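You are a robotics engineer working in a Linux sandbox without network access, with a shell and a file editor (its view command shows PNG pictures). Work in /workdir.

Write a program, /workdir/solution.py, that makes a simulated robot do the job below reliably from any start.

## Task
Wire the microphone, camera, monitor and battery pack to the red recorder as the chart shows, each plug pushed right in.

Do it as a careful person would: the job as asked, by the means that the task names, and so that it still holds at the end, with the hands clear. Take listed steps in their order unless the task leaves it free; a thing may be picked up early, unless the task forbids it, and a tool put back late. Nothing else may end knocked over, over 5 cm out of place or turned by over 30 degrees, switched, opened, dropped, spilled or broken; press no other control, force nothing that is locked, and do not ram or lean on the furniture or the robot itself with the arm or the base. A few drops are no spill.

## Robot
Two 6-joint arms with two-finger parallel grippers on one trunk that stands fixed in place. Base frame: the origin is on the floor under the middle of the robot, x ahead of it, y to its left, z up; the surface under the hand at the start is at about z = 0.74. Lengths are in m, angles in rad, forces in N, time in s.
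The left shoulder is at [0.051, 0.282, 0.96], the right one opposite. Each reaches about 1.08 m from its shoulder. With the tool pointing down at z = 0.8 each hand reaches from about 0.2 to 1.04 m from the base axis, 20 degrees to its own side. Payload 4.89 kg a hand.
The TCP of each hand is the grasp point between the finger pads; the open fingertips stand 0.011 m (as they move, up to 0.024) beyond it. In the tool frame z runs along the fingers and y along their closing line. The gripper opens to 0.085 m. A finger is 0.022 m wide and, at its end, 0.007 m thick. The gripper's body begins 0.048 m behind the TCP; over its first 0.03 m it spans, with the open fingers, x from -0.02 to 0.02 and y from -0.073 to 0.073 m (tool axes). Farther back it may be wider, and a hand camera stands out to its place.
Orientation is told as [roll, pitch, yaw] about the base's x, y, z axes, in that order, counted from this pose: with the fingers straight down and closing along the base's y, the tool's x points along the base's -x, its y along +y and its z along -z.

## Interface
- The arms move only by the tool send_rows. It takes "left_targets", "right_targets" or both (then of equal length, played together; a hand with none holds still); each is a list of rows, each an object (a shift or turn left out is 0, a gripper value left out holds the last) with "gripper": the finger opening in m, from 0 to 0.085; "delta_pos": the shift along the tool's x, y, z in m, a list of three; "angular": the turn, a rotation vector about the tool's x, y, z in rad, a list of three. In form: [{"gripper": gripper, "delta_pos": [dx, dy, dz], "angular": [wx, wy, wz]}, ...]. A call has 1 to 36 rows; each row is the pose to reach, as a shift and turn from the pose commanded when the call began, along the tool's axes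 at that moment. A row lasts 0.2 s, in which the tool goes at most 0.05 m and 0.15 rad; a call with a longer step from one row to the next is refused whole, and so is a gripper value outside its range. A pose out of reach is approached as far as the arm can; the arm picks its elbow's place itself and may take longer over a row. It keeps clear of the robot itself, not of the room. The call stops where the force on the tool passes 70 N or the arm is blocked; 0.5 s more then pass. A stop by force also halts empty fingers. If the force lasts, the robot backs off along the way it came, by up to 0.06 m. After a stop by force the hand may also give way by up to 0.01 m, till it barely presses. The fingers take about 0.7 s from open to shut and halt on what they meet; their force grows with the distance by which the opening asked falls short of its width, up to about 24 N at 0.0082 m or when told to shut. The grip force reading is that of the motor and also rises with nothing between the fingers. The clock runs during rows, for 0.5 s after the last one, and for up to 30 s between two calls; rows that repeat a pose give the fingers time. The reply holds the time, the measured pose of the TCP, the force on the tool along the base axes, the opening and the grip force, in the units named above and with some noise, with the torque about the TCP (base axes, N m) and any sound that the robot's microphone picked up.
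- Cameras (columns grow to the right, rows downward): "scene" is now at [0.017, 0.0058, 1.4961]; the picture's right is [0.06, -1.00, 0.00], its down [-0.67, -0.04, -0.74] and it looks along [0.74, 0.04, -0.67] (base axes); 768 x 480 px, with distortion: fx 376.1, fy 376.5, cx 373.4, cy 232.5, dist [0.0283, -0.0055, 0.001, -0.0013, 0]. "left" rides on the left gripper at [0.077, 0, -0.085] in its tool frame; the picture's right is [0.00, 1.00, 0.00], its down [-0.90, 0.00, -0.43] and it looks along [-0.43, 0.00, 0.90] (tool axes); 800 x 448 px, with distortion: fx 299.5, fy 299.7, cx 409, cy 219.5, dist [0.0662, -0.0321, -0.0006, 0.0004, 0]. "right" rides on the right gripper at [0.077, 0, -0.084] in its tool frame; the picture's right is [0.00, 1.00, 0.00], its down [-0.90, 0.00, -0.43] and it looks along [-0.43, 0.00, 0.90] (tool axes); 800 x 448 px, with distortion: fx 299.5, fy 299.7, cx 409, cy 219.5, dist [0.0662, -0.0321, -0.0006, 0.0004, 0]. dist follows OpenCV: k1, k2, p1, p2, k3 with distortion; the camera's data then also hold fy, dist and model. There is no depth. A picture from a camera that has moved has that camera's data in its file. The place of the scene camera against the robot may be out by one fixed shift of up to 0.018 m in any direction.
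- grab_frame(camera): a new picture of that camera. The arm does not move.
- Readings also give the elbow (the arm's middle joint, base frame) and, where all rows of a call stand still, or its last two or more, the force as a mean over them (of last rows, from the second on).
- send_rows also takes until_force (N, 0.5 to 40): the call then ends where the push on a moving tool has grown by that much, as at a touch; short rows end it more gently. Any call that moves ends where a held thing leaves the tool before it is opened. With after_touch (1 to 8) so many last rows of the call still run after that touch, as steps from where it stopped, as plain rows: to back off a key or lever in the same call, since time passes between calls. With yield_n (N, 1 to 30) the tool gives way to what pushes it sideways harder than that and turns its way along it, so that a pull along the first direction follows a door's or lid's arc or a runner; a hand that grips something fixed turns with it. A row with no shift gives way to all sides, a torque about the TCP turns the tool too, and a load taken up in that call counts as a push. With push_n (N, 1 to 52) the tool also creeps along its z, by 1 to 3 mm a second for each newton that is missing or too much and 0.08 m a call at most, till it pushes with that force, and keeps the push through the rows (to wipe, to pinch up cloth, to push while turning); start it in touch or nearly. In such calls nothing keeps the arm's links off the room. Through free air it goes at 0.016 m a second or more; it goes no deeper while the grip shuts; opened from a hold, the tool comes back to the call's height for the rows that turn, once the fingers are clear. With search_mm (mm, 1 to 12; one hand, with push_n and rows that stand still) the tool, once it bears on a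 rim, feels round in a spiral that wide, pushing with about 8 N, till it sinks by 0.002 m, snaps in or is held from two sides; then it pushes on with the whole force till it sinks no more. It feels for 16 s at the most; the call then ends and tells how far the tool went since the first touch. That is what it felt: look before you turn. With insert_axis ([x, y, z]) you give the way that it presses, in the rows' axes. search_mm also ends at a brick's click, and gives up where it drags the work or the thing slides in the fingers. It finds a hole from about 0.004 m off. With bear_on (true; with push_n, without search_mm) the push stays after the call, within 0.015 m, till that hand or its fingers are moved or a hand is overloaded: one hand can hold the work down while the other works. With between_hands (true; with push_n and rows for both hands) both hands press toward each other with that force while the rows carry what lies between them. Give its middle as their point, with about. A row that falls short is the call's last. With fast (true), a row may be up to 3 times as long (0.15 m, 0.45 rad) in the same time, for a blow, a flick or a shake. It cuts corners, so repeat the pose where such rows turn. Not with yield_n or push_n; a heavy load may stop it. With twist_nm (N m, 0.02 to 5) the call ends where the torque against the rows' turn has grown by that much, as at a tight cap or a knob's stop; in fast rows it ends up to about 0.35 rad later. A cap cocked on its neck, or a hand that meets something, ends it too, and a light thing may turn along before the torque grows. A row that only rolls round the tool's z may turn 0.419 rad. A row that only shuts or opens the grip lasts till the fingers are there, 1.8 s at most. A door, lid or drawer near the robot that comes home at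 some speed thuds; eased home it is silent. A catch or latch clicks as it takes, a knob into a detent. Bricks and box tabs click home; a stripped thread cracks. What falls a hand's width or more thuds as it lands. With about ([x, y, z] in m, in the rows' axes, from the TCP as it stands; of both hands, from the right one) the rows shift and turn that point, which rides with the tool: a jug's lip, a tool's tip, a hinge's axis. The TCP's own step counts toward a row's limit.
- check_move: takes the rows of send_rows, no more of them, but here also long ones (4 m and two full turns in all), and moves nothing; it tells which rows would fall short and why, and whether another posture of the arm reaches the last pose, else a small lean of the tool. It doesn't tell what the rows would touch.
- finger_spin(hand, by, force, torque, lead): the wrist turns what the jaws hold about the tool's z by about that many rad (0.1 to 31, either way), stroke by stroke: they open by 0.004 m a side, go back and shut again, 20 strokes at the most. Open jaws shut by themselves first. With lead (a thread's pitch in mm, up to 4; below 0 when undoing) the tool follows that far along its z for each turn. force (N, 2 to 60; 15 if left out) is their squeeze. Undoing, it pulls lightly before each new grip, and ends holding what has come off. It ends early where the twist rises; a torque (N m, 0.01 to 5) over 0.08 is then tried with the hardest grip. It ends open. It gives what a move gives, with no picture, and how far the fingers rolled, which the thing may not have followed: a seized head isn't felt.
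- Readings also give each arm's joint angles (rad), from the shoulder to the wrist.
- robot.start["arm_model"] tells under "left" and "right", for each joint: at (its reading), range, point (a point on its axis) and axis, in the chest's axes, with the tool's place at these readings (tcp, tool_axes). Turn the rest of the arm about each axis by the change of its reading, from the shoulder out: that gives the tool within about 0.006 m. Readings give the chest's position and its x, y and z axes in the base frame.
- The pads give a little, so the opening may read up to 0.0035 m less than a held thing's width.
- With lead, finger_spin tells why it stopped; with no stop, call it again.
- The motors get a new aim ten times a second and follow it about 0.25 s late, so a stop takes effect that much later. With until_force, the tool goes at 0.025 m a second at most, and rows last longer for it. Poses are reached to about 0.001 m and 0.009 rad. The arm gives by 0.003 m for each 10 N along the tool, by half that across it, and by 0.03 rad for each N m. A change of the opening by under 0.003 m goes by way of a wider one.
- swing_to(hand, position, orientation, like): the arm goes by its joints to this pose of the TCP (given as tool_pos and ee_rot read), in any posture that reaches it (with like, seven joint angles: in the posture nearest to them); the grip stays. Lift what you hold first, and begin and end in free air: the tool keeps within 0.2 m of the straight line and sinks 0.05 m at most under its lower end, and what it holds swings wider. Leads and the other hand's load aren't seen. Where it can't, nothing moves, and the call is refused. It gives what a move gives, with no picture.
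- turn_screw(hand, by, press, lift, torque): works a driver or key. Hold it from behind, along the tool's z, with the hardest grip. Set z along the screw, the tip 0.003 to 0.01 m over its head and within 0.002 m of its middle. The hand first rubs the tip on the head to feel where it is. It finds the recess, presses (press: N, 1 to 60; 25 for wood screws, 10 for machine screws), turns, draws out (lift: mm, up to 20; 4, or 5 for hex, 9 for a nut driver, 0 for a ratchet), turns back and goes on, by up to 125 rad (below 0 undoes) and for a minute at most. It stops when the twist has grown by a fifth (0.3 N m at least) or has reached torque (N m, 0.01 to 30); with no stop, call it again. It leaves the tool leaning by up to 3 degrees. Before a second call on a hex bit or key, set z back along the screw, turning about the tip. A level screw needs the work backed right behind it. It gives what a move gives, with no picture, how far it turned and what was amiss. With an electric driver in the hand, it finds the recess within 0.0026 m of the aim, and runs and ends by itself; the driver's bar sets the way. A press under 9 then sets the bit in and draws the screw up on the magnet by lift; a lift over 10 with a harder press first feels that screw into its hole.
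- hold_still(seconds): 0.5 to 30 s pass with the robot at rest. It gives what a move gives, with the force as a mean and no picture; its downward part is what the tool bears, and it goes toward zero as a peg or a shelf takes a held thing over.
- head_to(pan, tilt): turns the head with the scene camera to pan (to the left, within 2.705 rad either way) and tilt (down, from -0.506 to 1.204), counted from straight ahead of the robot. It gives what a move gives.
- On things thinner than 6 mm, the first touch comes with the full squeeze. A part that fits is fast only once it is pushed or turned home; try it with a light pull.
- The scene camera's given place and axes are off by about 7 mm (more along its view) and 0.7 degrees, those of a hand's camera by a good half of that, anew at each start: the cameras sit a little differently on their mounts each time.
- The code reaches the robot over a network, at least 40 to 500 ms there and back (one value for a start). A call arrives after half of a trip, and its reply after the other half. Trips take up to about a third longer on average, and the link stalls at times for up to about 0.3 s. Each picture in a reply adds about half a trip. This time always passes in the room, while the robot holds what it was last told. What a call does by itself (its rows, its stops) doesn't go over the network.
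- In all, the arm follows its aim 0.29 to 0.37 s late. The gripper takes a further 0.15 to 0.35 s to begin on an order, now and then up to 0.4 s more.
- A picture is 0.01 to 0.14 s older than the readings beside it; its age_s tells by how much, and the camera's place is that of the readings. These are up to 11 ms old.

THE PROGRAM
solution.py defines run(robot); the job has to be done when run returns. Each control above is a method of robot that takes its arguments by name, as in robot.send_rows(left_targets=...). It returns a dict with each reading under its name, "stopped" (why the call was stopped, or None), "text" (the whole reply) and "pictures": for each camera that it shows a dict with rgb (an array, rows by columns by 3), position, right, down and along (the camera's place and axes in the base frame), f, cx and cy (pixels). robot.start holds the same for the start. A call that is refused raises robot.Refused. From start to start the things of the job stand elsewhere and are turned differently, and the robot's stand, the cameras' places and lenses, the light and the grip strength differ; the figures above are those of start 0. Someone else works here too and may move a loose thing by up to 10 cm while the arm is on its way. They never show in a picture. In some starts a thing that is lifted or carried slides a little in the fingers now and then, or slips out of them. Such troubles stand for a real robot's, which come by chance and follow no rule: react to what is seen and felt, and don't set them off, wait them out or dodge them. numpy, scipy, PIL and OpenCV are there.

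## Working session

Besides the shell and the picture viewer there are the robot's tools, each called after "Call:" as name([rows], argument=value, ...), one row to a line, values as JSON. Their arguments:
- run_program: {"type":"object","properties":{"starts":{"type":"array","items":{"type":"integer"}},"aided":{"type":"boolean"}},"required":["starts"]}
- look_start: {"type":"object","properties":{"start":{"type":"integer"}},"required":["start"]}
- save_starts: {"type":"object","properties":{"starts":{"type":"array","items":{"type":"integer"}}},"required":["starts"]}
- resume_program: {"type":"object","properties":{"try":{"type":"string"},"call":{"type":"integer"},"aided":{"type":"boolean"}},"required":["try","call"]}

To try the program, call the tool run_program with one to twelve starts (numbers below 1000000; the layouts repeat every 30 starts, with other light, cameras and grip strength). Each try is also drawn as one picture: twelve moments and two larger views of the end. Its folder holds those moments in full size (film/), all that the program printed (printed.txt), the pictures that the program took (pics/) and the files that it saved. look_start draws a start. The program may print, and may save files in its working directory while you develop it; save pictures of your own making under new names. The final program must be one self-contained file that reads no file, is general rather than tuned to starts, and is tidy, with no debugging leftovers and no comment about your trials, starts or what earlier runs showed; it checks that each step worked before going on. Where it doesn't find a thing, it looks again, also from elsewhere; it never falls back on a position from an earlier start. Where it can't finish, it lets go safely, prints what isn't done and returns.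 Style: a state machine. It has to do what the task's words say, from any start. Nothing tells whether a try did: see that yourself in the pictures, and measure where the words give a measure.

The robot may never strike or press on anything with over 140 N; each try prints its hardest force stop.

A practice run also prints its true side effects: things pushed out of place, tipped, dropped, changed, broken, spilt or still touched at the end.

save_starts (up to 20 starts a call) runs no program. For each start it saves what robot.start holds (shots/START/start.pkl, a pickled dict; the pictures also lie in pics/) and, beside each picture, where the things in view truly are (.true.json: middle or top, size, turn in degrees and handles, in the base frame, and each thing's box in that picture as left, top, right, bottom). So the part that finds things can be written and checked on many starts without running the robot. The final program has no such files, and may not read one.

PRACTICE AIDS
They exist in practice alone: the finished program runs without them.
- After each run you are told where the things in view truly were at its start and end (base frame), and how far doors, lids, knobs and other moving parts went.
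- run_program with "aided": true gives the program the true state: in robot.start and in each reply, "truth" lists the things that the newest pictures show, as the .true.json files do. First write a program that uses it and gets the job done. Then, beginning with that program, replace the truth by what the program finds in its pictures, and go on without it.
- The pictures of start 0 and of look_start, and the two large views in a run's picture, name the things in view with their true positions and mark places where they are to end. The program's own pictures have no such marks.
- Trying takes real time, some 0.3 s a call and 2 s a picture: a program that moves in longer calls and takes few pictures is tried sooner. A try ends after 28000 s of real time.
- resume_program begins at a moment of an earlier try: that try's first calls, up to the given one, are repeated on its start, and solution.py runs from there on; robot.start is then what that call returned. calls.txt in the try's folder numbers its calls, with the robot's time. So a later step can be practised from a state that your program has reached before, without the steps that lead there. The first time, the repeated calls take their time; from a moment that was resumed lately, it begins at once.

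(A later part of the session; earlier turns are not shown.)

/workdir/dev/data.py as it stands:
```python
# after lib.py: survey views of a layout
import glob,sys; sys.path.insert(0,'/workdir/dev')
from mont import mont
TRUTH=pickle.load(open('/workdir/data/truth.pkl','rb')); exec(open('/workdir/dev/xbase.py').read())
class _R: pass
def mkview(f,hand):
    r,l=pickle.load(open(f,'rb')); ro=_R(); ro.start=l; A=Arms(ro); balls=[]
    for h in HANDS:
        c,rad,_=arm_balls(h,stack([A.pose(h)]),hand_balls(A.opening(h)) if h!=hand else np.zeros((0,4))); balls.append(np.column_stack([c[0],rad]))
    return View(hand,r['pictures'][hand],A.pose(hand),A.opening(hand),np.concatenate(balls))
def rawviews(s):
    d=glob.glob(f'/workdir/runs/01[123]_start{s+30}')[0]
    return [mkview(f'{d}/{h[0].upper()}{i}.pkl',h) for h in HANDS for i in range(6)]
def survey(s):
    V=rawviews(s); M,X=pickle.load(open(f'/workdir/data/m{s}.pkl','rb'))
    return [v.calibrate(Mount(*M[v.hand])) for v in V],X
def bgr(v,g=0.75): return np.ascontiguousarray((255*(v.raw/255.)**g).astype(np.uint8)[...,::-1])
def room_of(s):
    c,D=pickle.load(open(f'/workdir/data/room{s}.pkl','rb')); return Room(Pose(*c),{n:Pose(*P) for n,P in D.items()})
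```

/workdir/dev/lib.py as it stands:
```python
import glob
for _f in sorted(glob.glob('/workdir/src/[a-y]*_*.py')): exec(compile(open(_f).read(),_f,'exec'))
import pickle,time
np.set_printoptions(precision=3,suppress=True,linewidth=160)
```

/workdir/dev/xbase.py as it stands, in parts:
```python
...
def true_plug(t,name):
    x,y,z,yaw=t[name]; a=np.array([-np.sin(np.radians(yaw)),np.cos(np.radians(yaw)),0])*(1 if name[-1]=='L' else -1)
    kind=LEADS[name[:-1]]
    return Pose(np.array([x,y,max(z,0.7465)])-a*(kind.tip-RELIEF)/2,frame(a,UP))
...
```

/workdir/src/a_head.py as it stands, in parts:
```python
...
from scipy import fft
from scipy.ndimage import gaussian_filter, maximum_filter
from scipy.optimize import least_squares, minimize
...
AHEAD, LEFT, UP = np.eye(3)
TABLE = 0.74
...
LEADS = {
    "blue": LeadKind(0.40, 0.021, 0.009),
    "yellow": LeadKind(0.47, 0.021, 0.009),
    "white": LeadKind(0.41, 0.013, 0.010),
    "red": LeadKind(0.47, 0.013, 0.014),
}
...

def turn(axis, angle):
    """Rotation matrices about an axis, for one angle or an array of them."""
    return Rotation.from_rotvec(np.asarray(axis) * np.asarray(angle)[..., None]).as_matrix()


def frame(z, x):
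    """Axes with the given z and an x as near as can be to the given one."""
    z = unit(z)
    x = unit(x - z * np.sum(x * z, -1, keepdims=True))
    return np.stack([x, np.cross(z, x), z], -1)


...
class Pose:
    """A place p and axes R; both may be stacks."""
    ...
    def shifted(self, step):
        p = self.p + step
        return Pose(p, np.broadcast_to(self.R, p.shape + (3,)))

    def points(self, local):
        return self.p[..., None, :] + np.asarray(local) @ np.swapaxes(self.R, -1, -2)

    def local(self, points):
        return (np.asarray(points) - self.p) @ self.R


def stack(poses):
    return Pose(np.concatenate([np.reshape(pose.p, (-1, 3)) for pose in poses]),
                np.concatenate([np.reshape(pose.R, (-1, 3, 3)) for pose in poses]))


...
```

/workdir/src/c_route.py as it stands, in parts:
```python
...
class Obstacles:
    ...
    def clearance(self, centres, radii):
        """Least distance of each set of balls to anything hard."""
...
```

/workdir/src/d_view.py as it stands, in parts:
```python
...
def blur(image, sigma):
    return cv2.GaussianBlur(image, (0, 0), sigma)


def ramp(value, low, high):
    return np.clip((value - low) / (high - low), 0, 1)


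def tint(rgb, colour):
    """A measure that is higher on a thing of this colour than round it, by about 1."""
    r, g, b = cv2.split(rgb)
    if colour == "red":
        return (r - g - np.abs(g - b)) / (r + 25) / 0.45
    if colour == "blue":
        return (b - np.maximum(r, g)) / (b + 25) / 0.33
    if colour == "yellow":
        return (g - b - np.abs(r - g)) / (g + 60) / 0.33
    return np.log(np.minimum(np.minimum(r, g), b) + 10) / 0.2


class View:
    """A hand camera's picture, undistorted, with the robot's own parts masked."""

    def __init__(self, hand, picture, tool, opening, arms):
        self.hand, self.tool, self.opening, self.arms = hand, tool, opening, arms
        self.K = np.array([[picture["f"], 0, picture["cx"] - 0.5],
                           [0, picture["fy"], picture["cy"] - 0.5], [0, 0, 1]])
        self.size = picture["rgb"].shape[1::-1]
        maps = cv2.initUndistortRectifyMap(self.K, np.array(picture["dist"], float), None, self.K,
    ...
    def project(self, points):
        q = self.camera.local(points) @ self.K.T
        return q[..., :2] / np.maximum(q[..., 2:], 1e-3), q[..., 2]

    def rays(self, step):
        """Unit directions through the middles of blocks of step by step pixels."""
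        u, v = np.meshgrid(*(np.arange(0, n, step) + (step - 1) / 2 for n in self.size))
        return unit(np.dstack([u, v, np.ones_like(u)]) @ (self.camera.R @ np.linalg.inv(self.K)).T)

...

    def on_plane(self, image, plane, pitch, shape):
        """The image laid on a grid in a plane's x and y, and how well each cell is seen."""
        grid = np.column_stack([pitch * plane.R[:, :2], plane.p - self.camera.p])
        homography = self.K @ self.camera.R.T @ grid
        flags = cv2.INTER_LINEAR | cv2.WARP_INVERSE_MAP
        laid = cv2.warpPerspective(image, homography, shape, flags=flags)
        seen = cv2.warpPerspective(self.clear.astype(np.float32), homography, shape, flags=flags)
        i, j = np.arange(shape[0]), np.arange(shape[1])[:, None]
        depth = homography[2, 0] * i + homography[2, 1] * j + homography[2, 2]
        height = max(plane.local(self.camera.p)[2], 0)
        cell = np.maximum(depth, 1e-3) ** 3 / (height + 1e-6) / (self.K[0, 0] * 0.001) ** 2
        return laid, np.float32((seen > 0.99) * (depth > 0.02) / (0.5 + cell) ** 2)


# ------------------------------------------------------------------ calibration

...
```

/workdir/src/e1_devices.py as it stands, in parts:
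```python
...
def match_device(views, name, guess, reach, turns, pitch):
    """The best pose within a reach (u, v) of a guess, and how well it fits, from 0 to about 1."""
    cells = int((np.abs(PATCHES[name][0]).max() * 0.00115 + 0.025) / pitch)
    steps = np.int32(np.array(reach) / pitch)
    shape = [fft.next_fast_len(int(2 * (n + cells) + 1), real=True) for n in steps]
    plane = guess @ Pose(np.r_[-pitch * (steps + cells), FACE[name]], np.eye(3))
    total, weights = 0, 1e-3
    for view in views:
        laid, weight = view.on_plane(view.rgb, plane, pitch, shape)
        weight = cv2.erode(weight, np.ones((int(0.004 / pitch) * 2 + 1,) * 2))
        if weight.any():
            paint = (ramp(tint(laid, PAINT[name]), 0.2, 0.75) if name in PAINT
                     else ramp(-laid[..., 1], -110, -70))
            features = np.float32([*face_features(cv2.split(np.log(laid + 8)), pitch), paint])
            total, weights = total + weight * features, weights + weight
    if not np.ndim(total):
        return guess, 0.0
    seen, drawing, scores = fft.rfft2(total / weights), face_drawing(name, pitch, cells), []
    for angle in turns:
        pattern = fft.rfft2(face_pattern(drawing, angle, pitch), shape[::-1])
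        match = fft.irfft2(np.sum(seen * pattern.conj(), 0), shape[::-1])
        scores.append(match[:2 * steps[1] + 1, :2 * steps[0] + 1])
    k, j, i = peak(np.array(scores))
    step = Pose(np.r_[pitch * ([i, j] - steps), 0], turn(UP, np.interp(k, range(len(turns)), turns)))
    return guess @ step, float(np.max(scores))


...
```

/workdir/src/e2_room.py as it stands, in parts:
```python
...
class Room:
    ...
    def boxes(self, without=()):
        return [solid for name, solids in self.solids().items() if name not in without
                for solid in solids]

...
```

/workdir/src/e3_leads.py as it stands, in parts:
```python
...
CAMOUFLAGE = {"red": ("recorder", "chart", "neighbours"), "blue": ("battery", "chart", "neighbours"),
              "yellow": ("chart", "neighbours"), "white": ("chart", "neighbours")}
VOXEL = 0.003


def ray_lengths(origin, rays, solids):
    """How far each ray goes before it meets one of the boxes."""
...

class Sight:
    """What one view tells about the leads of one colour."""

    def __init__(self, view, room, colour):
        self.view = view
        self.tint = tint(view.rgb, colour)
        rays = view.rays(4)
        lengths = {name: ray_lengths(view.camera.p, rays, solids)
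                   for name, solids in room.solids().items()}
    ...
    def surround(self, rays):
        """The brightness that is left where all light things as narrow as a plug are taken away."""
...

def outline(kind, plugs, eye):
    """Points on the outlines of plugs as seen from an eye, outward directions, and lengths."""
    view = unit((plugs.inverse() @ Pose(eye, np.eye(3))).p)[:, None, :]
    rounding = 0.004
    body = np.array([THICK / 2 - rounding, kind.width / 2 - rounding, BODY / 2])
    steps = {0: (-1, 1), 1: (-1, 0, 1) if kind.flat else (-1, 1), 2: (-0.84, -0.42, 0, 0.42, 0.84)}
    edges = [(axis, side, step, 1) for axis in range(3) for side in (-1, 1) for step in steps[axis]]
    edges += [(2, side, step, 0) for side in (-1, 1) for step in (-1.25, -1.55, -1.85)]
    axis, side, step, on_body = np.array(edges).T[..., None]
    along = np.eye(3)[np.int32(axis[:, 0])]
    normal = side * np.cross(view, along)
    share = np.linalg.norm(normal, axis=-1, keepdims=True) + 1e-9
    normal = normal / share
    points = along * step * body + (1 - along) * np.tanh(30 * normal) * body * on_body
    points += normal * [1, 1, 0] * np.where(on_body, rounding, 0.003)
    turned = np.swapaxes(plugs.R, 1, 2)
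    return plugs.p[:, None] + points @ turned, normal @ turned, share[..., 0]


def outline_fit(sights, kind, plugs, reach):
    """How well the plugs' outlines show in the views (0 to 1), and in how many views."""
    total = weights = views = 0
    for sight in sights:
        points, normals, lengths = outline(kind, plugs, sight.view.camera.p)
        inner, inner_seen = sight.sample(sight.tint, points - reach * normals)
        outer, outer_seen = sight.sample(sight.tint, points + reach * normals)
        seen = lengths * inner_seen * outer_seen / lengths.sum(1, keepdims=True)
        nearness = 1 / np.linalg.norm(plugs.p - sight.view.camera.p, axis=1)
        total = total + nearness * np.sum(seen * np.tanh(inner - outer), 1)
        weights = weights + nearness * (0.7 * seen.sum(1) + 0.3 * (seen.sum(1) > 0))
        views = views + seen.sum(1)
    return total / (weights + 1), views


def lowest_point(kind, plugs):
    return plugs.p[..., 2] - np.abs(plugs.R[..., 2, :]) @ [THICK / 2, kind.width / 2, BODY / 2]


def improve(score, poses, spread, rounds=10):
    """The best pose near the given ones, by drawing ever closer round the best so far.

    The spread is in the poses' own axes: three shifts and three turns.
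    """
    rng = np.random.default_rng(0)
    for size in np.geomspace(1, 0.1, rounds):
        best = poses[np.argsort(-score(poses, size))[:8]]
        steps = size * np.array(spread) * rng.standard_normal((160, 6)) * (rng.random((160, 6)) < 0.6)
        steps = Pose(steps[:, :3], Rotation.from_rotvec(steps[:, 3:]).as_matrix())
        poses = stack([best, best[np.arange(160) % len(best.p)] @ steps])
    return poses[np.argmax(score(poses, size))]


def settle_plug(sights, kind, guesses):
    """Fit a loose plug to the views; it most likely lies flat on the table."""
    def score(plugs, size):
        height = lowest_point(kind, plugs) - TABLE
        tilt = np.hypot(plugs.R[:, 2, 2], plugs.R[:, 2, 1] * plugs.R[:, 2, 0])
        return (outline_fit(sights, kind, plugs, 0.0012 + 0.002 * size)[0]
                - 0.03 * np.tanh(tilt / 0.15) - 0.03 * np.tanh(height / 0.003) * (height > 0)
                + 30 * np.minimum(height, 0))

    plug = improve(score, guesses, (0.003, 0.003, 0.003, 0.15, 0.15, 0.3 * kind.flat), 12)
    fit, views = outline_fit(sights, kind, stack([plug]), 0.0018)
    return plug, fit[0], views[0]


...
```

```bash
cd /workdir; python3 - <<'E'
s=open('src/d_view.py').read()
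s=s.replace('/ (r + 25) / 0.45','/ (r + 25) / 0.27').replace('/ (b + 25) / 0.33','/ (b + 25) / 0.22').replace('/ (g + 60) / 0.33','/ (g + 60) / 0.22')
a=s.index('    def on_plane('); b=s.index('# ------------------------------------------------------------------ calibration')
s=s[:a]+'''    def homography(self, plane, pitch):
        """The matrix that takes a grid in a plane's x and y to pixels, times their depth."""
        return self.K @ self.camera.R.T @ np.column_stack([pitch * plane.R[:, :2],
                                                           plane.p - self.camera.p])

    def on_plane(self, image, plane, pitch, shape):
        """The image laid on a grid in a plane, and how well each cell is seen."""
        homography = self.homography(plane, pitch)
        laid, depth = lay(image, homography, shape, cv2.INTER_LINEAR)
        seen, _ = lay(np.float32(self.clear), homography, shape, cv2.INTER_LINEAR)
        height = max(plane.local(self.camera.p)[2], 1e-6)
        blurring = np.maximum(depth, 1e-3) ** 3 / height / (self.K[0, 0] * 0.001) ** 2
        return laid, np.float32((seen > 0.99) * (depth > 0.02) / (0.5 + blurring) ** 2)


'''+s[b:]
s=s.replace('''class View:''','''def lay(image, homography, shape, interpolation):
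    """An image's values on a grid, and each cell's depth before the camera."""
    a, b, c = np.float32(homography[2])
    i, j = (np.arange(n, dtype=np.float32) for n in shape)
    return (cv2.warpPerspective(image, homography, shape, flags=interpolation | cv2.WARP_INVERSE_MAP),
            a * i + (b * j + c)[:, None])


class View:''')
open('src/d_view.py','w').write(s)
s=open('src/e1_devices.py').read()
s=s.replace('PAINT[name]), 0.2, 0.75)','PAINT[name]), 0.3, 1.2)')
open('src/e1_devices.py','w').write(s)

s=open('src/e3_leads.py').read()
a=s.index('class Sight:'); b=s.index('def outline(')
s=s[:a]+'''def surround(view, rays):
    """The white tint that is left where all light things as narrow as a plug are taken away."""
    depth = (view.camera.p[2] - TABLE) / np.maximum(-rays[..., 2], 0.1) * (rays @ view.camera.R[:, 2])
    width = cv2.resize(np.float32(0.02 * view.K[0, 0] / np.maximum(depth, 0.05)), view.size)
    brightest = blur(np.maximum.reduce(cv2.split(view.rgb)), 1.0)
    brightest = around = cv2.morphologyEx(brightest, cv2.MORPH_CLOSE, np.ones((7, 7)))
    for least, size in ((0, 13), (13, 19), (19, 27), (27, 39), (39, 55)):
        opened = cv2.morphologyEx(brightest, cv2.MORPH_OPEN, np.ones((size, size)))
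        around = np.where(width > least, opened, around)
    return tint(cv2.merge([around] * 3), "white")


class Sight:
    """What one view tells about the leads, given where the solid things stand."""

    def __init__(self, view, room):
        def enlarged(image):
            return cv2.resize(cv2.erode(np.float32(image), np.ones((2, 2))), view.size,
                              interpolation=cv2.INTER_NEAREST)

        self.view, rays = view, view.rays(4)
        lengths = {name: ray_lengths(view.camera.p, rays, solids)
                   for name, solids in room.solids().items()}
        free = np.minimum.reduce(list(lengths.values()))
        self.depth = enlarged(free * (rays @ view.camera.R[:, 2]) + 0.01) * view.clear
        self.tints, self.plain, votes = {}, {}, []
        for colour in LEADS:
            backdrop = np.minimum.reduce([lengths[name] for name in CAMOUFLAGE[colour]])
            self.plain[colour] = self.depth * enlarged((backdrop > free) | (free == 9))
            self.tints[colour] = share = tint(view.rgb, colour)
            share = (ramp(share - surround(view, rays), 0.2, 0.75) if colour == "white"
                     else ramp(share, 0.3, 1.1))
            votes.append(np.uint8((self.plain[colour] > 0) * (1 + 20 * share)))
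        # One layer a colour: 0 where the view cannot tell, else from 1 (no) to 21 (yes).
        self.votes = cv2.merge(votes)

    def sample(self, colour, points):
        """A colour's tint at points in space, and whether the view can tell it there."""
        pixels, depth = self.view.project(points)
        pixels = np.float32(pixels).reshape(-1, points.shape[-2], 2)
        values = cv2.remap(self.tints[colour], pixels, None, cv2.INTER_LINEAR)
        free = cv2.remap(self.plain[colour], pixels, None, cv2.INTER_NEAREST)
        return values.reshape(depth.shape), (depth > 0.03) & (depth < free.reshape(depth.shape))


def find_cables(sights, room):
    """For each colour, the places (x, y, z, agreement) where the views agree on a lead."""
    corner, shape, places = room.chart.p + [-0.39, -0.54, 0.002], (180, 335), []
    for layer in range(75):
        plane = Pose(corner + layer * VOXEL * UP, np.eye(3))
        votes, voters = np.zeros((2, *shape[::-1], len(LEADS)), np.uint8)
        for sight in sights:
            homography = sight.view.homography(plane, VOXEL)
            vote, _ = lay(sight.votes, homography, shape, cv2.INTER_NEAREST)
            free, depth = lay(sight.depth, homography, shape, cv2.INTER_NEAREST)
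            vote = cv2.copyTo(vote, np.uint8((depth > 0.03) & (depth < free)))
            votes += vote
            voters += vote > 0
        agreement = (votes - voters) / np.float32(20) / np.maximum(voters, 3)
        j, i, colour = np.nonzero(agreement > 0.5)
        places.append(np.column_stack([plane.p + VOXEL * np.column_stack([i, j, 0 * i]),
                                       agreement[j, i, colour], colour]))
    places = np.concatenate(places)
    places = places[Obstacles(room.boxes(["table"])).clearance(places[:, None, :3], 0) > 0.002]
    return {colour: places[places[:, 4] == k, :4] for k, colour in enumerate(LEADS)}


'''+s[b:]
s=s.replace('def outline_fit(sights, kind, plugs, reach):','def outline_fit(sights, colour, plugs, reach):').replace('outline(kind, plugs, sight.view','outline(LEADS[colour], plugs, sight.view').replace('sight.sample(sight.tint,','sight.sample(colour,')
a=s.index('def settle_plug(')
s=s[:a]+'''def settle_plug(sights, colour, place):
    """Fit a loose plug near a place to the views; it most likely lies flat on the table."""
    kind = LEADS[colour]

    def score(plugs, size):
        height = lowest_point(kind, plugs) - TABLE
        tilt = np.hypot(plugs.R[:, 2, 2], plugs.R[:, 2, 1] * plugs.R[:, 2, 0])
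        doubt = np.tanh(tilt / 0.15) + np.tanh(np.maximum(height, 0) / 0.003)
        return (outline_fit(sights, colour, plugs, 0.0012 + 0.002 * size)[0]
                - (0.08 if colour == "white" else 0.03) * doubt + 30 * np.minimum(height, 0))

    yaw, pitch, roll, slide = combinations(np.radians(range(0, 360, 15)), (-1, -0.5, 0, 0.5, 1),
                                           (0, np.pi / 2)[:1 + kind.flat], (-0.003, 0.003))
    R = turn(UP, yaw) @ turn(LEFT, pitch) @ frame(AHEAD, UP) @ turn(UP, roll)
    raised = Pose(place + slide[:, None] * R[..., 2], R)
    lying = raised[pitch == 0]
    lying = lying.shifted(np.outer(TABLE - lowest_point(kind, lying), UP))
    return improve(score, stack([raised, lying]),
                   (0.003, 0.003, 0.003, 0.15, 0.15, 0.3 * kind.flat), 12)


def find_plugs(sights, colour, places, wanted):
    """The loose plugs of a lead: where it is thickest, and the views show a plug's outline."""
    places, plugs = places[places[:, 2] < TABLE + 0.13], []
    tree = cKDTree(places[:, :3])
    bulk = np.array([np.sum(places[near, 3] ** 3)
                     for near in tree.query_ball_point(places[:, :3], 0.0095)])
    for _ in range(12):
        if len(plugs) == wanted or bulk.max(initial=0) < 8:
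            break
        place = places[np.argmax(bulk), :3]
        near = [sight for sight in sights if sight.sample(colour, place[None])[1][0]]
        plug = settle_plug(near, colour, place)
        fit, count = outline_fit(near, colour, stack([plug]), 0.0018)
        if fit > PLUG_FIT and count > 1.7 and all(np.linalg.norm(plug.p - p.p) > 0.015 for p in plugs):
            plugs.append(plug)
            bulk[tree.query_ball_point(plug.p, 0.022)] = 0
        bulk[tree.query_ball_point(place, 0.02)] = 0
    return plugs


'''
s=s.replace('VOXEL = 0.003\n','VOXEL = 0.003\nPLUG_FIT = 0.62\n')
open('src/e3_leads.py','w').write(s)
s=open('src/a_head.py').read()
s=s.replace('''def turn(axis, angle):''','''def combinations(*values):
    """Every combination of the values, as one array for each of them."""
    return np.array(list(itertools.product(*values)), float).T


def turn(axis, angle):''').replace('import gaussian_filter, maximum_filter','import gaussian_filter')
open('src/a_head.py','w').write(s)
E
cat > dev/d3.py <<'E'
exec(open('dev/lib.py').read()); exec(open('dev/data.py').read())
_of=outline_fit; LOG=[]
def outline_fit(si,c,p,r):
    o=_of(si,c,p,r)
    if r==0.0018: LOG.append((p[0],o[0][0],o[1][0]))
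    return o
for s in map(int,sys.argv[1:]):
    V,X=survey(s); room=room_of(s); t0=time.process_time()
    S=[Sight(V[k],room) for k in (0,2,3,4,6,8,9,10)]; t1=time.process_time(); cab=find_cables(S,room); t2=time.process_time()
    for col in LEADS:
        t3=time.process_time(); LOG.clear()
        plugs=find_plugs(S,col,cab[col],3 if s%5==0 else 2); line=f'{s:2d} {col:6s} {len(cab[col]):4d} '
        T=[true_plug(TRUTH[s],col+e) for e in 'LR' if col+e in TRUTH[s]]
        for P,fit,nv in LOG:
            t=min(T,key=lambda t:np.linalg.norm(t.p-P.p)); e=t.local(P.p)*1000; z=t.R.T@P.R[:,2]
            line+=f'| {fit:.2f} {nv:.1f} 0 '+(f'{e[0]:.1f} {e[1]:.1f} {e[2]:.1f} p{np.degrees(np.arcsin(z[0])):.0f} y{np.degrees(np.arctan2(z[1],z[2])):.0f} r{np.degrees(np.arcsin(P.R[2,1])):.0f} ' if np.linalg.norm(e)<15 else 'X ')
        print(line,f'{t1-t0:.1f} {t2-t1:.1f} {time.process_time()-t3:.1f}s',flush=True)
E
cat > dev/d3s.py <<'E'
import re,numpy as np,collections
T=collections.defaultdict(list);F=collections.defaultdict(list)
for l in open('/tmp/c'):
    p=l.split('|'); s,col=p[0].split()[:2]; n=0; bad=False
    for i,q in enumerate(p[1:]):
        w=q.split()
        if len(w)<4: continue
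        if w[3]=='X': F[col].append([float(x) for x in w[:3]]); bad|=float(w[0])>0.6 and float(w[1])>1.7
        elif len(w)>=9 and n<2:
            v=[float(re.sub('[pyr]','',x)) for x in w[:9]]; T[col].append(v); n+=1; bad|=max(map(abs,v[3:6]))>3 or abs(v[6])>6 or abs(v[7])>8 or abs(v[8])>8 or v[0]<0.64
    if bad or n!=2: print(l.rstrip()[:230])
np.set_printoptions(precision=2,suppress=True)
for c in T: t=np.array(T[c]); f=np.array(F[c]); print(c,len(t),np.percentile(t[:,0],[0,5,50]),t[:,3:].mean(0),t[:,3:].std(0),'false',np.percentile(f[:,0],[50,90,100]))
E
python3 dev/d3.py 3
```

```text
 3 blue   4024 | 0.71 5.6 0 0.2 -0.0 -0.5 p1 y-0 r-0 | 0.72 3.9 0 0.2 0.2 -0.6 p0 y0 r0  2.0 2.6 0.8s
 3 yellow 5929 | 0.67 4.7 0 0.1 0.6 -0.1 p-0 y1 r0 | 0.72 6.0 0 0.0 -0.0 -0.0 p0 y2 r0  2.0 2.6 1.0s
 3 white  5569 | 0.78 6.0 0 0.0 0.8 -0.3 p-0 y3 r0 | 0.45 2.4 0 X | 0.52 6.0 0 0.0 1.5 -8.0 p-0 y173 r1 | 0.75 4.0 0 -0.0 -0.4 -3.1 p0 y-3 r0  2.0 2.6 0.9s
 3 red    4617 | 0.66 4.0 0 0.1 -0.3 -0.0 p0 y3 r0 | 0.72 5.9 0 0.0 -0.2 -0.4 p0 y-2 r0  2.0 2.6 0.7s
```

```bash
cd /workdir; python3 - <<'E'
s=open('src/e3_leads.py').read()
old=s[s.index('    return improve(score, stack([raised, lying]),'):s.index('def find_plugs(')]
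s=s.replace(old,'''    spread = (0.003, 0.003, 0.003, 0.15, 0.15, 0.3 * kind.flat)
    rough = improve(score, stack([raised, lying]), spread, (1, 0.8, 0.6, 0.5))
    slide, flip = combinations(np.arange(-0.012, 0.0121, 0.002), (0, np.pi))
    either_way = rough @ Pose(np.outer(slide, UP), turn(AHEAD, flip))
    return improve(score, either_way, spread, np.geomspace(0.6, 0.1, 9))


''')
s=s.replace('def improve(score, poses, spread, rounds=10):','def improve(score, poses, spread, sizes):').replace('for size in np.geomspace(1, 0.1, rounds):','for size in sizes:')
s=s.replace('PLUG_FIT = 0.62','PLUG_FIT = {"red": 0.52, "blue": 0.52, "yellow": 0.52, "white": 0.62}').replace('fit > PLUG_FIT and','fit > PLUG_FIT[colour] and')
open('src/e3_leads.py','w').write(s)
E
(python3 dev/d3.py `seq 0 2 29` >/tmp/a & python3 dev/d3.py `seq 1 2 29` >/tmp/b; wait; cat /tmp/a /tmp/b | sort -n >/tmp/c; python3 dev/d3s.py)
```

```text
 7 blue   5254 | 0.70 4.9 0 0.4 -0.2 0.8 p1 y-1 r-0 | 0.60 3.1 0 0.5 -0.3 -1.8 p2 y1 r0  1.7 2.6 0.8s
 8 blue   2760 | 0.67 5.8 0 0.1 -1.2 0.3 p0 y1 r-0 | 0.48 6.0 0 4.0 -5.1 -0.7 p0 y-1 r-90 | 0.43 6.0 0 9.8 -7.3 -7.0 p27 y-18 r-63 | 0.70 2.0 0 -0.5 0.2 -0.6 p-0 y-0 r0  1.6 2.5 1.3s
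11 red    3897 | 0.62 3.8 0 1.3 -0.1 -0.5 p0 y-3 r0 | 0.67 4.5 0 1.1 -0.9 -2.0 p4 y-0 r0  1.5 2.6 0.7s
13 white  5933 | 0.78 6.0 0 0.4 -1.6 -0.4 p-1 y-4 r0 | 0.77 6.0 0 2.1 0.9 -1.4 p-8 y7 r0  1.4 2.6 0.8s
15 blue   4297 | 0.72 4.3 0 3.4 -0.0 -2.8 p11 y-2 r4 | 0.75 4.0 0 1.0 -0.7 -1.8 p3 y0 r1 | 0.46 4.3 0 9.9 -0.4 -7.6 p57 y-21 r-2 | 0.57 4.0 0 2.2 -0.5 -2.1 p5 y-180 r-4 | 0.72 4.3 0 3.4 0.1 -2.6 p10 y-1 r-5 | 0.43 4.0 0 4.3 -3.5 -
15 white  5787 | 0.78 6.0 0 2.2 -0.6 -2.0 p0 y-3 r-0 | 0.73 6.3 0 3.6 0.1 -1.4 p0 y2 r0 | 0.44 2.2 0 X | 0.44 2.2 0 X | 0.78 6.0 0 2.0 -0.5 -1.9 p0 y-3 r-0 | 0.62 4.6 0 8.7 -1.7 -1.1 p43 y-167 r-1 | 0.28 1.0 0 X | 0.74 5.6 0 3.1 0
18 blue   4063 | 0.70 3.0 0 0.1 0.3 -1.1 p0 y1 r0 | 0.63 3.7 0 0.4 0.5 -0.1 p1 y0 r-1  1.1 1.8 0.5s
18 white  7581 | 0.47 2.7 0 X | 0.81 5.3 0 0.1 -0.5 0.2 p-0 y-3 r0 | 0.41 2.5 0 X | 0.72 3.0 0 7.2 -0.2 1.7 p-33 y8 r-1  1.1 1.8 1.0s
20 white  6089 | 0.84 6.0 0 0.2 -0.3 -1.4 p-0 y-2 r0 | 0.78 6.6 0 0.0 1.2 0.5 p0 y2 r0 | 0.79 5.7 0 0.1 0.9 1.3 p0 y2 r0 | 0.81 6.4 0 0.0 -0.4 -1.2 p-0 y-2 r0 | 0.59 5.9 0 10.6 3.0 -9.8 p64 y125 r9 | 0.65 2.0 0 X  1.3 2.6 2.1s
24 white  7267 | 0.49 2.5 0 X | 0.70 5.6 0 0.0 -1.4 -0.9 p0 y-4 r-0 | 0.45 3.0 0 X | 0.49 2.5 0 X | 0.59 2.0 0 X | 0.37 3.0 0 X | 0.32 4.8 0 X | 0.33 5.9 0 X | 0.35 5.8 0 X | 0.33 2.9 0 X | 0.49 2.5 0 X | 0.45 3.0 0 X  1.6 2.6 3.0
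25 blue   4140 | 0.71 5.8 0 0.2 -0.9 -1.1 p0 y1 r0 | 0.63 3.1 0 0.1 0.7 0.3 p0 y0 r0 | 0.70 5.8 0 0.3 -1.1 -1.0 p0 y1 r-0 | 0.45 3.3 0 7.5 2.6 -3.3 p7 y2 r-59 | 0.65 5.8 0 2.0 -2.1 0.3 p1 y1 r-12 | 0.41 4.9 0 X | 0.41 4.2 0 X | 0.
25 yellow 6774 | 0.75 5.9 0 0.2 1.3 -0.2 p1 y-0 r0 | 0.62 4.4 0 0.2 -1.0 -0.2 p0 y2 r0 | 0.49 4.7 0 X | 0.38 5.0 0 X | 0.45 4.7 0 X | 0.53 6.0 0 9.1 6.1 -0.9 p16 y9 r-68 | 0.74 6.0 0 1.1 1.4 -0.4 p4 y2 r-0 | 0.37 6.0 0 X | 0.36 5.
blue 60 [0.48 0.63 0.71] [ 0.55 -0.11 -0.79  1.48 -0.15 -1.45] [ 0.78  0.95  0.87  2.14  0.75 11.56] false [0.35 0.42 0.45]
red 60 [0.62 0.67 0.72] [ 0.1  -0.07 -0.41  0.73 -0.25  0.  ] [0.51 0.67 0.86 1.25 1.99 0.  ] false [0.42 0.47 0.5 ]
white 59 [0.65 0.7  0.78] [ 0.52  0.16 -0.29 -0.98  0.59 -0.02] [1.1  1.12 1.04 4.37 3.16 0.13] false [0.45 0.56 0.65]
yellow 60 [0.62 0.67 0.73] [ 0.31 -0.04 -0.35  0.7   0.37 -0.05] [0.41 0.7  0.92 1.19 1.32 0.72] false [0.35 0.42 0.49]
```

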